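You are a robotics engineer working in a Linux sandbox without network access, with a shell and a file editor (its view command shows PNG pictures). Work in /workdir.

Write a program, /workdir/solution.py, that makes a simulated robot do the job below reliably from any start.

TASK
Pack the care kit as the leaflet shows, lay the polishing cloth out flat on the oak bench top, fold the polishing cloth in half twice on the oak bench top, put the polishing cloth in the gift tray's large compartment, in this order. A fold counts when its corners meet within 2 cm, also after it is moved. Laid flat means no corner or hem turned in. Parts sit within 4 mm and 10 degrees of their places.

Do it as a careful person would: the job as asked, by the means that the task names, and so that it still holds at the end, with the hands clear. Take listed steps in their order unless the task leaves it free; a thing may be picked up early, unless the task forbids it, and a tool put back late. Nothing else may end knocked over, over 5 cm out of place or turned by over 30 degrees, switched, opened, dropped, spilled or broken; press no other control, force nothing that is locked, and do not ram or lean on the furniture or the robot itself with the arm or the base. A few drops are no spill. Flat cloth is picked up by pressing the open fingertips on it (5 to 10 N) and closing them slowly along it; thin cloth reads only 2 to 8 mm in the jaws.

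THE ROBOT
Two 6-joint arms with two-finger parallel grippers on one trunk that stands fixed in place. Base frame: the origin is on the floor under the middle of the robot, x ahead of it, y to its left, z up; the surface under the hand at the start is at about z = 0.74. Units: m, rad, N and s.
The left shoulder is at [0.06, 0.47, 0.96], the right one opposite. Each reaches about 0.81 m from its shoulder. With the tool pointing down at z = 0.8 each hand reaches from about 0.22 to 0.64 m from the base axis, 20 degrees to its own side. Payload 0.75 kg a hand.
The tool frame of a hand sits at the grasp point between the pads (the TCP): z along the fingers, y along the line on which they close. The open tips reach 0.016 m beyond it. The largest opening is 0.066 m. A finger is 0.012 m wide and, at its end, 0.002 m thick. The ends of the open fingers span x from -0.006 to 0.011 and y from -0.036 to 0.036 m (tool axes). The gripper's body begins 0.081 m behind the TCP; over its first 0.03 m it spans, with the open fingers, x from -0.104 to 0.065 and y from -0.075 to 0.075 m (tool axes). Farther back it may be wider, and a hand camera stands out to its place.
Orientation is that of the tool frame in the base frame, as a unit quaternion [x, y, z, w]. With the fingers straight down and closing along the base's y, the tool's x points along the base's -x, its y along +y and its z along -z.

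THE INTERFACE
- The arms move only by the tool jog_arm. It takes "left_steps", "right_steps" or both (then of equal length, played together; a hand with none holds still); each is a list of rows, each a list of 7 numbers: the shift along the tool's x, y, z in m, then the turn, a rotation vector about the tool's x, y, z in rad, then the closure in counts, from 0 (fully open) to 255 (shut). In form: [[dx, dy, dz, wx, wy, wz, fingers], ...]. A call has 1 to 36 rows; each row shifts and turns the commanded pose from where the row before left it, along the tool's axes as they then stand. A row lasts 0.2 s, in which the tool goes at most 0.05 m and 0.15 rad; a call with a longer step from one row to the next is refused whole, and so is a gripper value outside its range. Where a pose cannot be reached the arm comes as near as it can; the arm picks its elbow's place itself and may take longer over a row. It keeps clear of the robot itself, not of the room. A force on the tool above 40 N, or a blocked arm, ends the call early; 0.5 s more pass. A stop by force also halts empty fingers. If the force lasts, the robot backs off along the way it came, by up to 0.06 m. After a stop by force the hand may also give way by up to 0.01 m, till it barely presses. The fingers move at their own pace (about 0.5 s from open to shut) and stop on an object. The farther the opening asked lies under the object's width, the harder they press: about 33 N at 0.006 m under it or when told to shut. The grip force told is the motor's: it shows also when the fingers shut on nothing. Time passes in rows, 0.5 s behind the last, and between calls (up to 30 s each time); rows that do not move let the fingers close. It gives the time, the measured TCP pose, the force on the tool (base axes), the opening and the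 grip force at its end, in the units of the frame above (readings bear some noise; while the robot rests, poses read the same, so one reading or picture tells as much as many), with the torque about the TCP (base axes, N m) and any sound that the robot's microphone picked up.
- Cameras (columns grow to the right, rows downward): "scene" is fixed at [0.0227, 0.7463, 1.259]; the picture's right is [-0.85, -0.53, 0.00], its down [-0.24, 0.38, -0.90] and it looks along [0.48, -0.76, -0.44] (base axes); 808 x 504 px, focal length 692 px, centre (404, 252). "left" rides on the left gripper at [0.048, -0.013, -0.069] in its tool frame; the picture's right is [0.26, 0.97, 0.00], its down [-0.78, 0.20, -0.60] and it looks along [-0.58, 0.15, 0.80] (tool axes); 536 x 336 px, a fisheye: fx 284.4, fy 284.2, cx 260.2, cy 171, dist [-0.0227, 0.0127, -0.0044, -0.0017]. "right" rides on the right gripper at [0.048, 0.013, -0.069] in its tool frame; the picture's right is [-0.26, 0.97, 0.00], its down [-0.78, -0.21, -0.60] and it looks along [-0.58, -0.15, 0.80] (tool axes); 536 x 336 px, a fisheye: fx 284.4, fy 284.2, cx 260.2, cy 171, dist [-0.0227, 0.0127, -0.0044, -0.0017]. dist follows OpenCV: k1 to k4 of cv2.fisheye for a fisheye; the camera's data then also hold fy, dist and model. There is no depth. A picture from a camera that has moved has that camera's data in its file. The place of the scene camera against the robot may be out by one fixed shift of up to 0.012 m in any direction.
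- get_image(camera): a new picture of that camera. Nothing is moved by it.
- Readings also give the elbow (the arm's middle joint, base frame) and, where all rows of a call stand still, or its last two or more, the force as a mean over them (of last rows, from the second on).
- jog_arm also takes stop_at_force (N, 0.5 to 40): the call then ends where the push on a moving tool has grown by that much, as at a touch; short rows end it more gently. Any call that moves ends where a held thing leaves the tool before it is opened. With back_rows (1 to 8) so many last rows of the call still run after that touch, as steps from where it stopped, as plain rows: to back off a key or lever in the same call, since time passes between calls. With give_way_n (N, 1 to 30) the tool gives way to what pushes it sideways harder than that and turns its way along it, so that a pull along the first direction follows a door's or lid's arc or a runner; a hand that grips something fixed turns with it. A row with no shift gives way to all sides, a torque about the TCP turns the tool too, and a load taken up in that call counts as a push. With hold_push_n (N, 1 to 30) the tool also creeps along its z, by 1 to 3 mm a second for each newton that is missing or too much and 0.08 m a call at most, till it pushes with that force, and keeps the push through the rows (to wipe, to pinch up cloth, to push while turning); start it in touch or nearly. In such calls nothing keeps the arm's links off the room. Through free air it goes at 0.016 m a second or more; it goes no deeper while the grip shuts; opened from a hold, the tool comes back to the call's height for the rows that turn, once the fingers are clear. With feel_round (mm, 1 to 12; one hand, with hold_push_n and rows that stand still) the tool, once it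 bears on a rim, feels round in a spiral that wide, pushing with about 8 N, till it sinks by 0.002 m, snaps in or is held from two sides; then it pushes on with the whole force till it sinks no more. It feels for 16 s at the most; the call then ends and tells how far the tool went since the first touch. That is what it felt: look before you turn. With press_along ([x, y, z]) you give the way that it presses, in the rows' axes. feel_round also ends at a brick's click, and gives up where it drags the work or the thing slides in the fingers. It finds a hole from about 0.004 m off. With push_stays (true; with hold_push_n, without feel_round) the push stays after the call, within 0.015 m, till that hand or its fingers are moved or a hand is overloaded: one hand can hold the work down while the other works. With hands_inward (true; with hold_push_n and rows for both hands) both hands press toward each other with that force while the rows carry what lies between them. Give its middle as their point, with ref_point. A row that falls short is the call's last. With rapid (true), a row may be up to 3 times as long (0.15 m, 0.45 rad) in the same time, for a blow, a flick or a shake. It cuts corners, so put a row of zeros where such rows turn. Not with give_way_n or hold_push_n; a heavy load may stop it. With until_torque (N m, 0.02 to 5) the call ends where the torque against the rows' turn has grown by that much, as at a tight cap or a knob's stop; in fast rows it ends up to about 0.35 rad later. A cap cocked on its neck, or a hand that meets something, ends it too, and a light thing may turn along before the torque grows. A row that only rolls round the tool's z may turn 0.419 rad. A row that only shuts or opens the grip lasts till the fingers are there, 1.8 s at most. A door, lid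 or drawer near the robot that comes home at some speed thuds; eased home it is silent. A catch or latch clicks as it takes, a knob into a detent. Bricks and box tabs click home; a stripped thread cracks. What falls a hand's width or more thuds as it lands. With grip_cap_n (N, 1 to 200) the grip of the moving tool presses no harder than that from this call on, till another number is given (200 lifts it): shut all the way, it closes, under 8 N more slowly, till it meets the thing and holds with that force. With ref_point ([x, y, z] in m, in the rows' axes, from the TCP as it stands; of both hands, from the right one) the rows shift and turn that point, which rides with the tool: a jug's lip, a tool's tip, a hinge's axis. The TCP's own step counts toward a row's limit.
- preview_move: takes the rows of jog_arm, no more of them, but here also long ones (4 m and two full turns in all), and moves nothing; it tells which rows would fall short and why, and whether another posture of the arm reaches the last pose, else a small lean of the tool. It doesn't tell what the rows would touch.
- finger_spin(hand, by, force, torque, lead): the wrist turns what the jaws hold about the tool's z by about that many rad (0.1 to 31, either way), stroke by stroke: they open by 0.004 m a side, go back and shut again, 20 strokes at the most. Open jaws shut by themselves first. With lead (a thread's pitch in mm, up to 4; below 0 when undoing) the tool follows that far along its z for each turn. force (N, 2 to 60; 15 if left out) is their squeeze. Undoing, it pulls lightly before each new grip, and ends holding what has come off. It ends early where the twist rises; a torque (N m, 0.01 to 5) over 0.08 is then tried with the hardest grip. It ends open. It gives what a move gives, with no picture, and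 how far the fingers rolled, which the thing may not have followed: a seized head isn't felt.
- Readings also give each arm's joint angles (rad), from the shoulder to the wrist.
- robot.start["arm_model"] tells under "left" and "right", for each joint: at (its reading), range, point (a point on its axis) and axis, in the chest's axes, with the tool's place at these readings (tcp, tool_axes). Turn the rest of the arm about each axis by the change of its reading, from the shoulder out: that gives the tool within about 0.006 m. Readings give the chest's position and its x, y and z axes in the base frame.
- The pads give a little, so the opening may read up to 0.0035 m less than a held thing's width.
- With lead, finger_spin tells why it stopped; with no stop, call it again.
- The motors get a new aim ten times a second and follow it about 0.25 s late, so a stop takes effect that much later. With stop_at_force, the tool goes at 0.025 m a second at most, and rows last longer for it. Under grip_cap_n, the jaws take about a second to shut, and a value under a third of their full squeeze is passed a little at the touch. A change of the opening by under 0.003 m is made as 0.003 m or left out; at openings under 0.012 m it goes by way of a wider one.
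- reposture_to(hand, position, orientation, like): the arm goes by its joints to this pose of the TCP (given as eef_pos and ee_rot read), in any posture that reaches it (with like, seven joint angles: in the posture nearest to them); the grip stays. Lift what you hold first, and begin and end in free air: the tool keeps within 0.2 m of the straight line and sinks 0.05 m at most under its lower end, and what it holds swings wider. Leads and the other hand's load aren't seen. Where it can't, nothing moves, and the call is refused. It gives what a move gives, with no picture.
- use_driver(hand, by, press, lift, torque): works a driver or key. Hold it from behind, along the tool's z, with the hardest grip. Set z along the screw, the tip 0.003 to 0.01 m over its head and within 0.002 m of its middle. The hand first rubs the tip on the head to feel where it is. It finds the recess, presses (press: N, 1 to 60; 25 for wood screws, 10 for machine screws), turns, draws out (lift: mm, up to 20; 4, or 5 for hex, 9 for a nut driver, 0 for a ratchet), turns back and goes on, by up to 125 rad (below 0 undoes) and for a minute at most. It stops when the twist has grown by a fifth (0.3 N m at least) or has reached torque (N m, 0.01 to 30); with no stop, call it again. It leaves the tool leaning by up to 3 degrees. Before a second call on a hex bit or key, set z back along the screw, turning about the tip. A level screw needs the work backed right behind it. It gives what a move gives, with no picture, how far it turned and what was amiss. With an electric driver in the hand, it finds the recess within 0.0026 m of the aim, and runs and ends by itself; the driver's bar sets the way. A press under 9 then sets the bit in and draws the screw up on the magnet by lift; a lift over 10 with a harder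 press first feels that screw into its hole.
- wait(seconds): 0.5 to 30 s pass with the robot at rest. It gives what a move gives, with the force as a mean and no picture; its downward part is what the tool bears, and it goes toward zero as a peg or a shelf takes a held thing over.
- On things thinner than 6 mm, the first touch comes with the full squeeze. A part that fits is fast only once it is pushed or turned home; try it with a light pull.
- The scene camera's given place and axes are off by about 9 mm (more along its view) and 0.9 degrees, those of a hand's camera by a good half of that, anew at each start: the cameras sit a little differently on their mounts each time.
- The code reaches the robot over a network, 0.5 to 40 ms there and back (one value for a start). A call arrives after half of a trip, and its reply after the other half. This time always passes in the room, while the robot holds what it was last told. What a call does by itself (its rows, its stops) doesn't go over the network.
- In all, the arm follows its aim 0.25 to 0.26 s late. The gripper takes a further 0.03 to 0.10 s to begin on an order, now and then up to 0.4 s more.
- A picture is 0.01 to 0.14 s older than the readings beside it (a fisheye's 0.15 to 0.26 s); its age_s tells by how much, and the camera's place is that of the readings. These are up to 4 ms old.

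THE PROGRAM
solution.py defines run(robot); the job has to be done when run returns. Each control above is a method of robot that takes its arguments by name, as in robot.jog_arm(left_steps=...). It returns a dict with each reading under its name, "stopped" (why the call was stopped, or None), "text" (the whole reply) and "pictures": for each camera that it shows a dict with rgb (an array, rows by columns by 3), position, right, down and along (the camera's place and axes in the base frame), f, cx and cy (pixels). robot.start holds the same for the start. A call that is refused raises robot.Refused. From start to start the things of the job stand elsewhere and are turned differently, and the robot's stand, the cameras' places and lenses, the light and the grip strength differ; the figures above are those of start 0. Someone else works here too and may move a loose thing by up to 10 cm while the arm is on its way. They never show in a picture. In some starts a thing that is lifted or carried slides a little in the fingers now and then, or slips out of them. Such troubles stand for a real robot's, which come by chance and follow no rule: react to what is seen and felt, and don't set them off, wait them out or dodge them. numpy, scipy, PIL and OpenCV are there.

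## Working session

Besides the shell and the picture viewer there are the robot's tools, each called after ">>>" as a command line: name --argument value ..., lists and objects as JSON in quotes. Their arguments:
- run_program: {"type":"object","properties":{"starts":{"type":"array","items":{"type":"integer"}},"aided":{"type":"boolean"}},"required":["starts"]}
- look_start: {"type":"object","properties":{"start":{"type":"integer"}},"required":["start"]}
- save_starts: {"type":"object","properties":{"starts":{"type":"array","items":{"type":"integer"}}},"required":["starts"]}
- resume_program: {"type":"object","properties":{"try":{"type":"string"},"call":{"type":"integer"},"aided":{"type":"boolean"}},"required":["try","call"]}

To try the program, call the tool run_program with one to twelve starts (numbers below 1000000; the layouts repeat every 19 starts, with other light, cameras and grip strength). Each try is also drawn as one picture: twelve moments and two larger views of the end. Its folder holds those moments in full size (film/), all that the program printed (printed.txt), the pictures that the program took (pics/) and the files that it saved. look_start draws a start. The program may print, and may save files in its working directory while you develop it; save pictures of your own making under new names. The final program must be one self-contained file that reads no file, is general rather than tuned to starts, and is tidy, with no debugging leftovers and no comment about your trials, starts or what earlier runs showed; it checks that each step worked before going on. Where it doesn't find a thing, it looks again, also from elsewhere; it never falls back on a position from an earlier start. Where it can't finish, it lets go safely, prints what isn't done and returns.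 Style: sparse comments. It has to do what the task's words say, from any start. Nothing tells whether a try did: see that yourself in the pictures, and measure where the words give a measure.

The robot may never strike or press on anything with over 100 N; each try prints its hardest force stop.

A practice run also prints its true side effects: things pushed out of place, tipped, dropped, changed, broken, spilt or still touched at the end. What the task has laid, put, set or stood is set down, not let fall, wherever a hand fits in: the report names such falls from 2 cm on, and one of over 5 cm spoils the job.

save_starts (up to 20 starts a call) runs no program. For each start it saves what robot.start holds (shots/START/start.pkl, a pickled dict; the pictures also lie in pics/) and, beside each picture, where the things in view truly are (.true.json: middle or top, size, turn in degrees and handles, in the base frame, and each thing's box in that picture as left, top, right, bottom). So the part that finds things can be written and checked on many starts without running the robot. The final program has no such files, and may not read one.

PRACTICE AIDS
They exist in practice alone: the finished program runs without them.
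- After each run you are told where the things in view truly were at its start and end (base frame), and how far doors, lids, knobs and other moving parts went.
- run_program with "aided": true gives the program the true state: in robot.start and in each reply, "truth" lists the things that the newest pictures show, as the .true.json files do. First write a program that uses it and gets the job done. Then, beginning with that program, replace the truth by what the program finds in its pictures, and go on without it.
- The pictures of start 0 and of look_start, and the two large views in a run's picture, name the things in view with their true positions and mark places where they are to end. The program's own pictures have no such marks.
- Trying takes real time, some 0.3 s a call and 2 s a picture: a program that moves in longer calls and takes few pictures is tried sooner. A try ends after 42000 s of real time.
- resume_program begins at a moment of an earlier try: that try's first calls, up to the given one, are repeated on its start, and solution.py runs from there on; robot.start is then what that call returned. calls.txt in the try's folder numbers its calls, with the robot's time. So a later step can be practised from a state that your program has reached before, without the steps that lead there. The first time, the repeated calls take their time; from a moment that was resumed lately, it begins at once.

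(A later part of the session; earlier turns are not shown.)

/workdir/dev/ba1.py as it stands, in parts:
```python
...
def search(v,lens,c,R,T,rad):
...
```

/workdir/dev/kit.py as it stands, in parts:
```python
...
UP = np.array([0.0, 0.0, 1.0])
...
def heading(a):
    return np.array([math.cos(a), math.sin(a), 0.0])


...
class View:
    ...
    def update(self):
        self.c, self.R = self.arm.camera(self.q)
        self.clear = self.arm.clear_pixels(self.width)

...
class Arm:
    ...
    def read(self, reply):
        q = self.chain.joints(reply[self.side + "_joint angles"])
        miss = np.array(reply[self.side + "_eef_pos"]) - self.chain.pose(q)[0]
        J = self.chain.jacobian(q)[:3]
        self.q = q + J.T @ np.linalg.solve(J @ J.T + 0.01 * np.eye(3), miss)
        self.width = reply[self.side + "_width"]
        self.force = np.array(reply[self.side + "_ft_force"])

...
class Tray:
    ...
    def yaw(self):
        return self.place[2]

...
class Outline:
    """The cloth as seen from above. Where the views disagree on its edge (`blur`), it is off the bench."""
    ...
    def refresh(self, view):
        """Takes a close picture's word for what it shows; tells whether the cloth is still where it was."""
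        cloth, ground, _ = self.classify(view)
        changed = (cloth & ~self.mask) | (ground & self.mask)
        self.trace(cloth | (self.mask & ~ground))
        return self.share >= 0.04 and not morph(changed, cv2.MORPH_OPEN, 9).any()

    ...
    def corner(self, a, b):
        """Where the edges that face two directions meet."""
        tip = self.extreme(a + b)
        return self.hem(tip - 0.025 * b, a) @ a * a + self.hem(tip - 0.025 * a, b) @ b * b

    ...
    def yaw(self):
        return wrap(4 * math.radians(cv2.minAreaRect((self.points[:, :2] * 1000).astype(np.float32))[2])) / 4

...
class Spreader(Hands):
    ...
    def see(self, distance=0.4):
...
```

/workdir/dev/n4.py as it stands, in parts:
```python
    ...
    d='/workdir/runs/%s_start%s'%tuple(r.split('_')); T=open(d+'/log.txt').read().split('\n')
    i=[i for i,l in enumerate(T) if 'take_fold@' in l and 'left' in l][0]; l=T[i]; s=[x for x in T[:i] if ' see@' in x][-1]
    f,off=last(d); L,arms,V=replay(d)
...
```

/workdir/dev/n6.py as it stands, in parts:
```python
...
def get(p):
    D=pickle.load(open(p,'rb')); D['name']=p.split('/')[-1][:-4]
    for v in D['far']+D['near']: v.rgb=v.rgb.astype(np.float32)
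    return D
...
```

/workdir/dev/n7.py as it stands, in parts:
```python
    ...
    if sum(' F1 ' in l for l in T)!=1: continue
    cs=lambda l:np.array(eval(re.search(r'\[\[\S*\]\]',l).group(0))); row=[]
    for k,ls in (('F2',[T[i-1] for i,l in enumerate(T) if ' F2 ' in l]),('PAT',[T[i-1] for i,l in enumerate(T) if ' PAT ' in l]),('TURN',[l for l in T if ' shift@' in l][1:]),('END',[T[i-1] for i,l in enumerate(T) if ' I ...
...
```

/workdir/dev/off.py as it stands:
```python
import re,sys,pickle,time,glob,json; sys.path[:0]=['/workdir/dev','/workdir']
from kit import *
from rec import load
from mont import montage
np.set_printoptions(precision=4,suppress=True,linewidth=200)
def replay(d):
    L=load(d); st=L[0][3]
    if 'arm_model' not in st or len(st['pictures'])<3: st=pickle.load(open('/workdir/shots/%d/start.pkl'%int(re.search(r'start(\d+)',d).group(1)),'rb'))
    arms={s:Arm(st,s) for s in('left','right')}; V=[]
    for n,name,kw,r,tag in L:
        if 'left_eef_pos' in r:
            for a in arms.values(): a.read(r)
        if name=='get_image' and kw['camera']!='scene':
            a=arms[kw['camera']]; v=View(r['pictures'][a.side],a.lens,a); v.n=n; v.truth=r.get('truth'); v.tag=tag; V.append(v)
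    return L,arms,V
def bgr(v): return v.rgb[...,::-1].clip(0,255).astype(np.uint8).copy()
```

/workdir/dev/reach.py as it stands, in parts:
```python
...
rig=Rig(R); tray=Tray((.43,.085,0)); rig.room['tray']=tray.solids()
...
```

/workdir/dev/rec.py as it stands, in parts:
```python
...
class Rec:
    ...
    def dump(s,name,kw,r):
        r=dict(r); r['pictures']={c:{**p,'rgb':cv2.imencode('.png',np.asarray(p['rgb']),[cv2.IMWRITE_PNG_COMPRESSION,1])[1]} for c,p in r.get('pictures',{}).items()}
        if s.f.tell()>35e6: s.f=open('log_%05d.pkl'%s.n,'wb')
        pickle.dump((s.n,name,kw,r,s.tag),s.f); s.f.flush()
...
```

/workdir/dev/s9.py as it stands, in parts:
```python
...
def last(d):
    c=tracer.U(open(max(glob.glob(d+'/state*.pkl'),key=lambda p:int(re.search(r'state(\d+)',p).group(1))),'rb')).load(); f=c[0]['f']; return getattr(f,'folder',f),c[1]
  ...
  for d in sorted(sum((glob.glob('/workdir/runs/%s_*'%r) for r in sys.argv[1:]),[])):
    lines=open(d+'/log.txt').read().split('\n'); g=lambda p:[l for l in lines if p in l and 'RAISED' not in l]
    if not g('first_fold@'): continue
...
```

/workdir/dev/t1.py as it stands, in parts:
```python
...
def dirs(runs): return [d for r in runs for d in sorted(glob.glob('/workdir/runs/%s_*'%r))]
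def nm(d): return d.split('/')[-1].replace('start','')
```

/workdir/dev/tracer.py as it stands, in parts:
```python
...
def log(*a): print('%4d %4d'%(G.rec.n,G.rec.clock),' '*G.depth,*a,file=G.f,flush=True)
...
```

View /workdir/tmp/m.png

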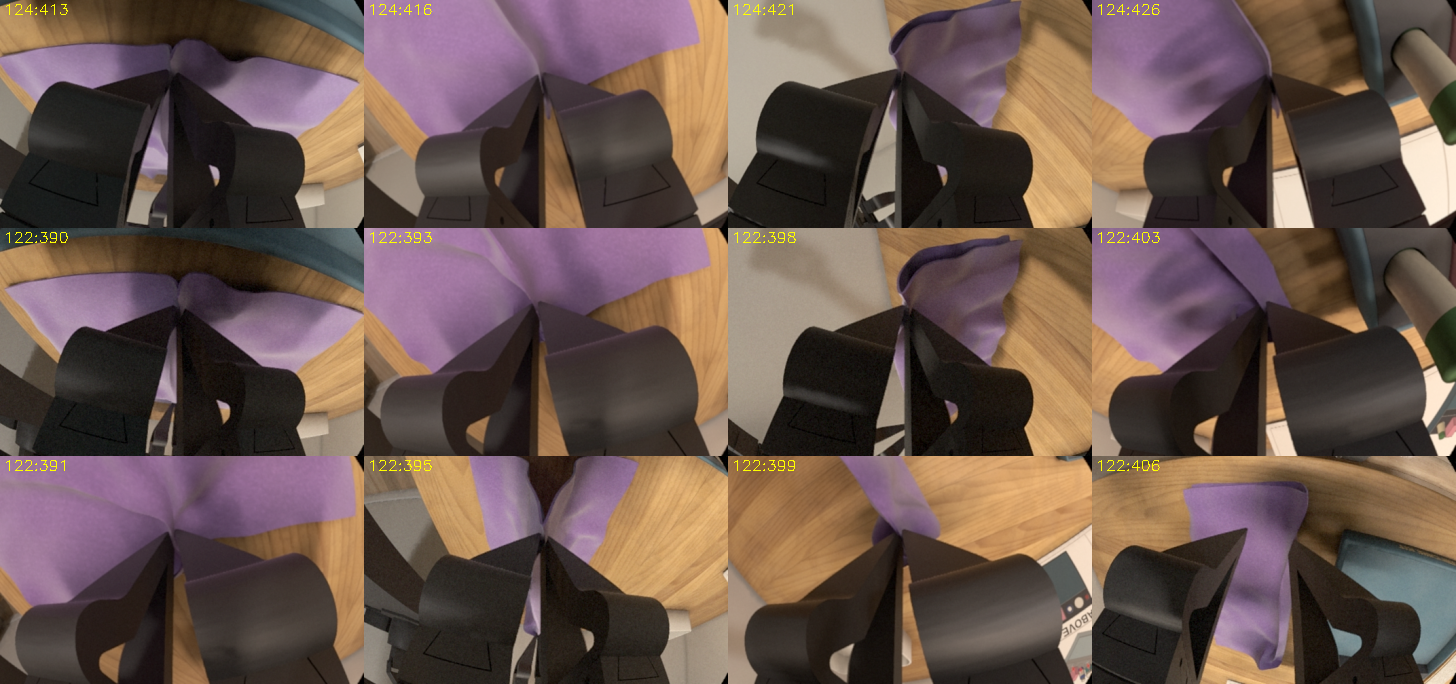

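```bash
cd /workdir/dev; cat > n8.py <<'EOF'
"""n8.py RUNS: cache strip views (far, left hover, right hover) + results into tmp/strip/"""
from off import *
import t1,os
from s9 import last,corners
os.makedirs('/workdir/tmp/strip',exist_ok=True)
def slim(v):
    v.update(); v=copy.copy(v); v.arm=None; v.truth=None; v.rgb=v.rgb.astype(np.float16); return v
for d in t1.dirs(sys.argv[1:]):
    T=open(d+'/log.txt').read().split('\n'); I=[i for i,l in enumerate(T) if ' F1 ' in l]
    if not I: continue
    f,off=last(d); L,arms,V=replay(d)
    for x in f.rig.arms: arms[x.side].errors=x.errors
    rng=lambda l:(int(re.search(r'@(\d+)',l).group(1)),int(l.split()[0]))
    for j,i0 in enumerate(I):
        i=[i for i in range(i0,min(len(T),i0+14)) if 'take_fold@' in T[i] and 'left' in T[i]]
        if not i: continue
        i=i[0]; n0,n1=rng(T[i]); s=[x for x in T[:i] if ' see@' in x][-1]; m0,m1=rng(s); F=[l for l in T[i:i+12] if ' F2 ' in l]
        pickle.dump(dict(far=[slim(v) for v in V if m0<v.n<=m1],near=[slim([v for v in V if n0<v.n<=n1][0]),slim([v for v in V if v.n>n1][0])],F=eval(T[i0].split('F1')[1]),F2=int(F[0].split()[-2]) if F else 99,c=np.array(eval(re.search(r'\[\[\S*\]\]',s).group(0)))),open('/workdir/tmp/strip/%s_%d.pkl'%(t1.nm(d),j),'wb'))
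EOF
(python3 n8.py 117 127 114 & python3 n8.py 150 115 116; wait); cat > n9.py <<'EOF'
from n6 import *
rows=[]
for p in glob.glob('/workdir/tmp/strip/*.pkl'):
    D=get(p); o=Outline(D['far']); a=heading(o.yaw()); b=np.cross(a,UP); c0=o.corner(-a,-b); fr=o.corner(-a,b); e0=o.corner(a,-b); e1=o.corner(a,b); w=np.sort(cv2.minAreaRect((o.points[:,:2]*1000).astype(np.float32))[1])
    o.refresh(D['near'][0]); c1=o.corner(-a,-b)
    rows.append((D['F2'],D['name'],str([x[:2] for x in D['F']]).replace(' ',''),*[round(1000*x) for x in ((c1-c0)@a,(c1-fr)@a,(e1-e0)@a,(e0-c1)@a,(fr-c1)@b,(e1-e0)@b)]))
print('F2 name F1 | shift, near short, far short, fold length, near width, far width')
for r in sorted(rows): print(*r,end=' | ' if r[0]<18 else '\n')
EOF
python3 n9.py
```

```text
F2 name F1 | shift, near short, far short, fold length, near width, far width
4 116_14_0 [[1,-4],[-5,4]] 1 -2 5 270 137 131 | 4 127_7_0 [[1,-3],[-7,3]] 2 1 6 271 133 141 | 5 116_17_0 [[-1,-3],[-8,3]] 0 1 8 270 140 137 | 5 127_9_0 [[-2,-2],[-9,3]] 2 0 5 273 141 131 | 6 114_16_0 [[2,-4],[-6,-1]] 0 -3 5 273 135 133 | 6 114_3_0 [[3,-1],[-6,4]] 4 4 5 268 135 137 | 6 117_7_0 [[1,-4],[-6,3]] 1 0 3 272 139 139 | 6 150_126_0 [[-2,-1],[-4,6]] 2 -1 6 271 143 132 | 6 150_127_0 [[0,0],[-7,2]] 4 3 5 271 139 136 | 7 114_15_0 [[-2,-3],[-9,4]] 2 -1 10 270 136 131 | 7 115_111_0 [[-2,-5],[-8,2]] 0 -3 7 273 135 133 | 7 116_6_0 [[4,-4],[-8,1]] 2 1 1 273 134 140 | 7 127_3_0 [[-2,3],[-5,5]] 1 -2 7 269 138 137 | 8 114_2_0 [[-2,2],[-12,3]] 4 3 9 269 136 137 | 8 116_2_0 [[-1,-3],[-7,0]] 3 -1 10 267 137 134 | 8 117_10_0 [[-5,-3],[-7,0]] 4 3 7 269 137 137 | 8 117_3_0 [[1,-4],[-7,2]] 4 2 8 269 139 141 | 8 127_17_0 [[-4,-4],[-8,3]] 0 0 8 271 141 139 | 8 127_18_0 [[1,-5],[-8,5]] 0 0 6 273 137 136 | 8 150_125_0 [[-3,-1],[-6,6]] 2 -1 9 270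 142 132 | 9 116_8_0 [[-1,-4],[-11,3]] 0 0 6 269 139 137 | 9 117_11_0 [[-4,-3],[-9,3]] 4 -1 5 271 140 135 | 9 127_1_0 [[1,-4],[-7,6]] 0 -1 9 271 137 140 | 10 114_5_0 [[-2,-3],[-10,3]] 2 2 6 273 140 139 | 10 115_113_0 [[-1,-2],[-8,7]] -1 -2 7 273 141 131 | 10 115_116_0 [[-3,-4],[-8,4]] 4 0 8 269 137 139 | 10 117_16_0 [[4,-9],[-15,1]] 0 -1 6 272 139 133 | 10 127_10_0 [[-4,-2],[-8,1]] 6 3 6 270 138 140 | 10 127_4_0 [[-8,-7],[-10,5]] 0 -2 7 273 136 132 | 10 150_118_0 [[-4,-5],[-10,5]] 0 -1 10 271 138 133 | 10 150_121_0 [[1,1],[-3,3]] 2 -1 7 270 141 137 | 11 114_0_0 [[1,-4],[-7,3]] 3 2 9 268 134 137 | 11 115_110_0 [[-2,-4],[-9,1]] 2 -2 4 273 133 131 | 12 115_106_0 [[-5,1],[-10,9]] 2 0 11 271 138 132 | 12 117_12_0 [[-4,-4],[-9,4]] 5 -2 10 271 136 133 | 12 117_13_0 [[3,0],[-3,5]] 2 2 1 269 141 137 | 12 150_123_0 [[-8,-9],[-11,3]] 0 0 10 271 135 135 | 13 115_108_0 [[3,-4],[-7,2]] 2 0 6 269 136 139 | 13 117_15_0 [[-6,-6],[-13,3]] 0 -1 9 271 132 135 | 13 127_8_0 [[-4,-5],[-6,4]] -1 -1 7 271 137 135 | 14 114_12_0 [[-5,-5],[-12,6]] 2 3 9 271 133 133 | 14 116_4_0 [[-5,-7],[-11,3]] 2 -1 12 271 140 130 | 14 117_0_0 [[1,-1],[-6,3]] -1 0 4 273 141 137 | 14 150_129_0 [[-1,-3],[-5,4]] 1 1 4 273 141 139 | 15 115_115_0 [[1,-6],[-6,-2]] -1 -2 7 273 139 139 | 15 150_119_0 [[2,-3],[-5,1]] 2 0 6 268 135 139 | 15 150_120_0 [[0,-4],[-6,5]] 0 -2 9 273 137 132 | 16 116_11_0 [[12,-7],[6,-18]] 8 6 8 269 133 139 | 16 116_9_0 [[-5,-6],[0,14]] 0 0 7 271 137 135 | 16 150_128_0 [[1,-5],[-6,7]] 0 -1 7 268 139 130 | 17 115_107_1 [[6,0],[0,-2]] 6 0 4 271 132 131 | 17 115_114_0 [[-1,-1],[-12,2]] 0 1 7 273 139 132 | 17 117_5_0 [[0,3],[0,5]] 2 -1 7 271 139 141 | 17 150_124_2 [[16,-15],[15,-11]] 9 7 6 275 137 146 | 23 115_117_1 [[9,-13],[10,-7]] 3 6 9 269 136 131
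23 127_2_0 [[-5,-4],[2,18]] 4 1 8 269 131 137
24 114_7_0 [[-2,-7],[-5,3]] 2 -1 5 271 132 139
28 116_3_0 [[6,-2],[1,-13]] 4 5 3 271 134 137
28 117_1_0 [[3,9],[-4,5]] 0 -6 8 271 141 125
28 127_14_0 [[3,-2],[-8,3]] 0 -1 5 271 138 132
30 117_18_0 [[3,10],[5,16]] 1 -3 7 270 133 127
31 115_112_0 [[-3,-5],[-7,14]] 2 0 6 271 131 139
34 150_122_0 [[12,22],[6,10]] 10 0 14 265 129 137
38 150_122_1 [[6,-5],[-3,2]] 0 7 -8 273 135 137
45 114_10_0 [[-3,-2],[-11,0]] 6 5 4 267 138 137
45 116_13_0 [[18,1],[12,-28]] 6 5 8 267 146 138
57 115_109_0 [[15,15],[5,1]] 2 -1 11 268 135 125
72 115_117_0 [[-17,1],[-21,34]] 4 -7 8 267 145 131
99 150_124_0 [[8,14],[5,5]] 20 15 10 257 133 142
99 150_124_1 [[5,5],[4,4]] 17 12 8 259 130 143
120 114_13_1 [[-29,32],[-34,4]] 4 -5 -1 279 137 139
120 114_4_0 [[-1,-6],[-12,3]] 7 3 6 270 122 129
158 116_1_0 [[14,-2],[10,-8]] 12 7 7 268 134 137
```

```bash
cd /workdir; wc -l src/*.py
```

```text
   157 src/a_geom.py
   198 src/b_view.py
   168 src/c_arm.py
   164 src/d_rig.py
   202 src/e_tray.py
    90 src/f_survey.py
    94 src/g_bench.py
   179 src/h_parts.py
   344 src/i_packer.py
   185 src/k_outline.py
   470 src/l_folder.py
   220 src/m_folds.py
    55 src/n_job.py
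  2526 total
```

```bash
cd /workdir; cat src/m_*.py src/n_*.py
```

```text
class Folder(Spreader):
    """Folds the flat cloth twice and lays it in the tray."""
    TWIST, SPAN = 0.2, 0.04

    def shift(self, outline, to, tail, slack=0.012):
        """Slides the folded cloth to a place and squares it there, its loose side toward `tail`."""
        for _ in range(4):
            by = round(wrap(bearing(tail) - bearing(self.tail) + outline.yaw()) / (math.pi / 2)) * math.pi / 2 - outline.yaw()
            if norm(to - outline.centre) < slack and abs(by) < 6.5 * slack:
                return outline
            self.turn(outline, to, by)
            outline = self.see(0.25)
        raise Trouble("the cloth does not slide to its place")

    def midline(self, outline):
        """For each hand the end of the line that halves the cloth, and the way outward there."""
        ahead, out = self.axes(outline)
        return {arm: ((outline.corner(ahead, way) + outline.corner(-ahead, way)) / 2 + 0.001 * ahead, way)
                for arm, way in ((self.helper, -out), (self.main, out))}

    def pinch_at(self, outline, place, way):
        """The place and yaw of a pinch on the midline. Jaws set a little askew keep both halves in line."""
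        return outline.hem(place, way) - 0.02 * way, outline.yaw() + self.side * (math.pi / 2 + self.TWIST)

    def foldable(self, outline):
        place, yaw = self.pinch_at(outline, *self.midline(outline)[self.helper])
        return abs(outline.yaw()) < 0.12 and next(self.stances(self.helper, [place], [yaw], self.SPAN), None) is not None

    def take_midline(self, outline):
        """Pinches both ends of the line that halves the cloth, a hand at each."""
        rig, helper, main, ends = self.rig, self.helper, self.main, self.midline(outline)
        facing = self.side_by_side({arm: self.pinch_at(outline, *ends[arm]) for arm in ends}, self.SPAN)
        for arm in ends:
            self.recheck(arm, outline)

        def pose(arm, height):
            return tip_pose(self.pinch_at(outline, *ends[arm])[0], height, facing[arm])
        rig.move({arm: [pose(arm, 0.05), pose(arm, 0.016)] for arm in ends}, 0.08, opening=self.SPAN, trust=1)
        rig.move({helper: [pose(helper, 0.006)], main: [pose(main, 0.003)]}, 0.04, trust=0)
        self.press(main, [(main.aim(), self.SPAN)] * 4, 5)
        for arm in ends:
            self.gather(arm)
        self.lift(helper, main, rise=0.02, still=2)
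        if not (self.holds(helper) and self.holds(main)):
            self.let_go(helper, main, opening=0.025)
            raise Trouble("the cloth cannot be pinched")

    def first_fold(self, outline):
        """Lets the cloth hang doubled from its middle line, and draws it onto the bench with the fold toward the tray."""
        self.take_midline(outline)
        holds = {arm: (at(arm.tips(), 0), arm.aim()[1]) for arm in self.rig.arms}
        middle, end = at(self.helper.tips() + self.main.tips(), 0) / 2, self.spot(0.155, 0.045)
        start = end + 0.18 * self.out

        def pose(arm, place, height, share, lean=0.0):
            (tips, R), turn = holds[arm], rz(-share * (self.side * math.pi / 2 + outline.yaw()))
            R = rot(np.cross(self.out, UP) * lean) @ turn @ blend(R, downward(bearing(-R[:, 0])), share)
            return self.over(arm, place + turn @ (tips - middle), height, R)
        up = [(middle, 0.15, 0)] + [(middle + t * (start - middle), 0.16, t) for t in (0.25, 0.5, 0.75, 1)]
        down = [(start + t * (end - start), height, 1, lean) for t, height, lean in
                ((0, 0.134, 0), (0.2, 0.122, 0), (0.38, 0.106, 0.03), (0.6, 0.072, 0.1), (0.78, 0.04, 0.2), (0.91, 0.022, 0.3), (1, 0.014, 0.3))]
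        for marks, still in (([(middle, 0.09, 0)], 2), (up, 5), (down, 0)):
            self.rig.move({arm: [pose(arm, *mark) for mark in marks] for arm in holds}, 0.1, still=still)
        self.let_go(*holds, opening=0.025)
        self.last_seen, self.tail = end + 0.07 * self.out, self.out

    def take_fold(self, arm, outline, place, inward, span=0.04, lean=0.6, follow=0.004):
        """Slips one finger under a folded edge and shuts the jaws, which meanwhile `follow` it inward."""
        def pose(depth, height, opening=span):
            return finger_pose(edge + depth * inward, self.floor(edge) + height, R, opening)
        for share in (1, 0.85, 0.7):
            R = downward(wrap(2 * bearing(inward) + math.pi) / 2, share * lean, bearing(inward))
            if arm.solve(*finger_pose(outline.hem(place(), -inward) - 0.02 * inward, 0, R, span), 0.002) is not None:
                break
        for bite in (0.008, 0.013, 0.018):
            self.hover(arm, outline.hem(place(), -inward), R, 0.04)
            self.recheck(arm, outline)
            edge = outline.hem(place(), -inward)
            if self.rig.hand_gap(pose(-0.014, 0.006), span, ("bench",)) < 0:
                raise Trouble("the hand has no room at the cloth")
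            self.rig.move({arm: [pose(-0.014, 0.04), pose(-0.014, 0.014)]}, 0.08, opening=span, trust=1)
            self.rig.move({arm: [pose(-0.014, 0.001)]}, 0.04, trust=0)
            steps = [(-0.014, span), *np.linspace((-0.014, span), (bite, span), 5),
                     *np.linspace((bite, span), (bite + follow, 0), 8)] + [(bite + follow, 0)] * 2
            self.press(arm, [(pose(depth, 0.001, width), width) for depth, width in steps], 3)
            if self.holds(arm):
                return
            self.let_go(arm, opening=0.02)
        raise Trouble("the cloth cannot be taken by its fold")

    def take_corners(self, outline, entry, low):
        """Runs a finger under the strip's raised end and along it to the free corners, and shuts the jaws on both."""
        rig, arm, (ahead, out) = self.rig, self.main, self.axes(outline)
        R = rot(np.cross(UP, out) * 0.45) @ downward(bearing(-out), 0.72, bearing(ahead))
        rig.go(arm, arm.solve(*finger_pose(outline.corner(-ahead, out), 0.05, R, 0.05)), 0.05, alone=False, still=1)
        outline.refresh(rig.look(arm))
        start, clamp = entry - 0.015 * ahead, outline.corner(-ahead, out) - 0.027 * out + 0.017 * ahead
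        with contextlib.suppress(Stopped):
            rig.move({arm: [finger_pose(start, height, R, 0.05) for height in (0.025, 0.014)]}, 0.08, trust=1)
            rig.move({arm: [finger_pose(p, low, R, 0.05) for p in (start, entry + 0.018 * ahead, clamp)]}, 0.04, still=1)
            rig.play({arm: self.rows(arm, [(finger_pose(clamp, low, R, w), w) for w in np.r_[np.linspace(0.05, 0, 10), 0, 0]])})
        if not (self.holds(arm) and self.holds(self.helper)):
            rig.move({arm: [(arm.aim()[0] + 0.01 * UP, R)]}, 0.02, opening=max(arm.opening, 0.012))
            rig.move({arm: [(arm.aim()[0] - 0.03 * R[:, 2], R)]}, 0.05)

    def take_end(self, outline):
        """Takes the strip's near end, with one hand at the fold and one at the free corners."""
        rig, helper, (ahead, out) = self.rig, self.helper, self.axes(outline)
        rig.park(self.main)
        self.take_fold(helper, outline, lambda: outline.corner(-ahead, -out) + 0.014 * ahead, out)
        hold, first, R = at(helper.tips(), 0), helper.aim()[1], downward(bearing(ahead), 0.9, bearing(out))
        rig.move({helper: [self.over(helper, hold + 0.005 * out, 0.044, R)]}, 0.08, still=1, trust=1)
        for height, aside, low in ((0.055, 0.042, 0.007), (0.065, 0.032, 0.003)):
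            if self.holds(helper) and not self.holds(self.main):
                for _ in range(3):
                    if helper.tips()[2] < BENCH_Z + height - 0.007:
                        rig.move({helper: [self.over(helper, hold + 0.16 * height * out, height, R)]}, 0.08, still=1, trust=0.8)
                self.take_corners(outline, outline.hem(hold + aside * out, -ahead), low)
        if not (self.holds(helper) and self.holds(self.main)):
            rig.move({helper: [self.over(helper, hold, 0.012, first)]}, 0.08)
            self.let_go(helper, opening=0.02)
            raise Trouble("the strip's end cannot be taken")

    def second_fold(self, outline):
        """Turns the strip's near end over onto its far one, which the lift draws into the reach of both hands."""
        outline = self.shift(outline, self.spot(0.475 - self.origin[0], 0.146), self.out)
        rig, helper, main, before, (ahead, out) = self.rig, self.helper, self.main, copy.copy(outline), self.axes(outline)
        corner, hem = before.corner(ahead, out), unit(before.corner(ahead, -out) - before.corner(ahead, out))
        self.take_end(outline)
        goals = {helper: corner + (0.028 + min(0.093, norm(main.tips() - helper.tips()))) * hem, main: corner + 0.028 * hem}

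        def facing(arm, share):
            def curve(*values):
                return np.interp(share, (0.1, 0.3, 0.5, 1), values)
            if arm is main:
                R = downward(bearing(-out), curve(0.7, 0.3, 0, -0.7), bearing(ahead))
                return rot(np.cross(UP, out) * curve(0.2, 0.15, 0.3, 0.3)) @ R
            R = downward(0, curve(0.9, 0.75, 0.55, 0.55), bearing(self.out))
            return rz(-0.3 * self.side * share) @ R @ rz(self.side * min(1.9, 2.5 * share))

        def raised(arm, far, height, share):
            top = goals[arm] + (max(self.front + 0.062, 0.29) - goals[arm][0]) * ahead
            return self.over(arm, arm.tips() + far * (top - arm.tips()), height, facing(arm, share))

        def swung(arm, turn, miss=0):
            radius = 0.12 - 0.015 * math.sin(turn)
            place = moved(goals[arm] + (radius * math.cos(turn) - 0.143) * ahead) + miss
            return self.over(arm, place, 0.013 + radius * math.sin(turn), facing(arm, 1 - turn / math.pi))
        rig.move({arm: [raised(arm, *mark) for mark in ((0.2, 0.053, 0.1), (0.7, 0.12, 0.3), (1, 0.175, 0.5))] for arm in goals}, 0.1, still=2)
        for turns in ((1.5, 1.0), (0.65, 0.35)):
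            moved = before.slide([rig.look(arm) for arm in goals], ahead, 0.07, 0.23)
            rig.move({arm: [swung(arm, turn) for turn in turns] for arm in goals}, 0.1, still=2)
        miss = cloth_tip(rig.look(main), moved(corner), unit(moved(corner) - moved(corner - ahead - out))) - moved(corner)
        rig.move({arm: [swung(arm, turn, miss) for turn in (0.2, 0.0)] for arm in goals}, 0.06, still=1)
        rig.play({arm: self.rows(arm, [((p + (arm is main) * R[:, 1] * np.sign(R[2, 1]) * w / 2, R), w) for w in (0.009, 0.018)])
                  for arm in goals for p, R in [arm.aim()]}, trust=0)
        rig.move({arm: [(p + far * (1 if arm is main else 0.3) * ahead + rise * UP, R)
                        for far, rise in ((0.015, 0.004), (0.032, 0.012), (0.036, 0.06))]
                  for arm in goals for p, R in [arm.aim()]}, 0.05)
        self.last_seen, self.tail = moved(before.centre + 0.07 * ahead), unit(ahead + out)

    def stow(self, outline):
        """Turns the packet's last fold toward the tray, and draws it by that fold into the large compartment."""
        find_tray(self.rig, self.tray, self.main)
        if not self.floor(outline.centre - 0.04 * self.out):
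            outline = self.shift(outline, self.spot(0.125, 0.235), self.out - self.AHEAD, 0.04)
        arm, (ahead, out) = self.helper if self.floor(outline.centre - 0.04 * self.out) else self.main, self.axes(outline)
        self.take_fold(arm, outline, lambda: outline.centre - 0.07 * out - 0.005 * ahead, out, 0.028, 0.78, 0.012)
        middle, inward = at(self.tray.world([-0.04, 0, 0]), 0), -rz(self.tray.yaw) @ self.out
        start, first, last = at(arm.tips(), 0), arm.aim()[1], downward(self.tray.yaw + 0.1 * self.side)
        self.last_seen = middle = middle + (start - outline.centre) @ ahead * heading(self.tray.yaw)
        marks = [(start + 0.02 * inward, 0.04, 0.2)] + [
            (middle + far * inward, height, share) for far, height, share in ((-0.14, 0.065, 0.6), (-0.06, 0.065, 1), (0.018, 0.05, 1))
            if far > (start - middle) @ inward + 0.02] + [(middle + 0.045 * inward, 0.016, 1)]
        self.rig.move({arm: [self.over(arm, place, height, blend(first, last, t)) for place, height, t in marks]}, 0.1, trust=1)
        self.let_go(arm, opening=0.03, rise=0.09)

    def pat(self, outline):
        """Pats down the loose corners of the packet."""
        arm, floor, edges = self.main, self.floor(outline.centre), [way * np.sign(way @ self.tail) for way in self.axes(outline)]
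        corner, way = outline.corner(*edges), unit(sum(edges))
        R = self.stance(arm, [corner - 0.016 * way], sorted([bearing(way), bearing(-way)], key=abs), 0.006, 0.4, 3 * floor)
        self.hover(arm, corner - 0.026 * way, R, 0.006)
        self.rig.move({arm: [tip_pose(corner - 0.026 * way, floor + 0.035, R)]}, 0.08, trust=1, still=1)
        self.rig.move({arm: [tip_pose(corner - inset * way, floor + height, R) for inset, height in ((0.018, 0.017), (0.016, 0.003))]},
                      0.04, trust=0, still=10)
        self.lift(arm)

    def finish(self):
        """Looks at the cloth after each step and does what its shape calls for; an uneven fold is opened out again."""
        attempts, touches, self.last_seen = 0, [], self.see_basket().place
        for _ in range(16):
            try:
                outline, slack = attempts and self.see(0.25), 0.002 * (attempts - 1)
                if outline and outline.folded(2, slack + 0.012) and self.floor(outline.centre):
                    if self.tray.compartment_gap(outline.hem(outline.centre, self.out)) < -0.005 and len(touches) < 2:
                        touches.append(self.stow)
                    elif self.pat not in touches:
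                        touches.append(self.pat)
                    elif self.tray.compartment_gap(outline.points) > -0.02:
                        return
                    else:
                        break
                    touches[-1](outline)
                elif outline and outline.folded(2, slack):
                    with contextlib.suppress(Trouble):
                        self.pat(outline)
                    self.stow(outline)
                elif outline and outline.folded(1, slack):
                    self.second_fold(outline)
                else:
                    attempts, touches = attempts + 1, []
                    self.first_fold(self.spread(self.foldable, shake_out=attempts > 1 and outline.share < 0.4))
            except Trouble:
                self.recover()
                if self.rig.clock > self.deadline:
                    raise
        raise Trouble("the cloth does not lie evenly folded in the compartment")


class Job:
    """The steps of the task."""

    def __init__(self, rig):
        self.rig, self.folder = rig, None
        self.tray, views = survey(rig)
        self.bench = Bench(views, self.tray)
        rig.room.update(self.bench.solids)
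        self.basket = self.find_basket(views)
        rig.room["basket"] = self.basket.solids()
        self.side = 1 if self.basket.place[1] > self.tray.place[1] else -1
        self.packer = Packer(rig, self.tray, self.bench, rig.right if self.side > 0 else rig.left)
        self.packer.review(views)

    def find_basket(self, views):
        for ahead in (0.38, 0.32, 0.35):
            cloth = Outline(views[-12:], BENCH_Z + 0.02)
            basket = Basket.find(views, cloth.centre) if cloth.share >= 0.04 else None
            if basket:
                return basket
            views = sweep(self.rig, ahead)
        raise Trouble("the basket with the cloth was not found")

    def fold(self):
        self.folder = Folder(self.rig, self.tray, self.bench, self.basket, self.side)
        self.folder.finish()

    def tidy(self):
        self.folder.move_basket(self.basket)

    def clear_hands(self):
            self.packer.free_hand()
            if self.folder:
                self.folder.recover()
        for arm in self.rig.arms:
            with contextlib.suppress(Trouble):
                self.rig.park(arm)


def run(robot):
    try:
        job = Job(Rig(robot))
    except Exception as error:
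        print("Nothing is done:", error)
        return
    for name, step in (("packing the care kit", job.packer.pack), ("folding the cloth and putting it in the tray", job.fold),
                       ("putting the basket back", job.tidy), ("the last check of the care kit", job.packer.pack)):
        try:
            step()
        except Exception as error:
            print(f"Not done: {name} ({error})")
        job.clear_hands()
```

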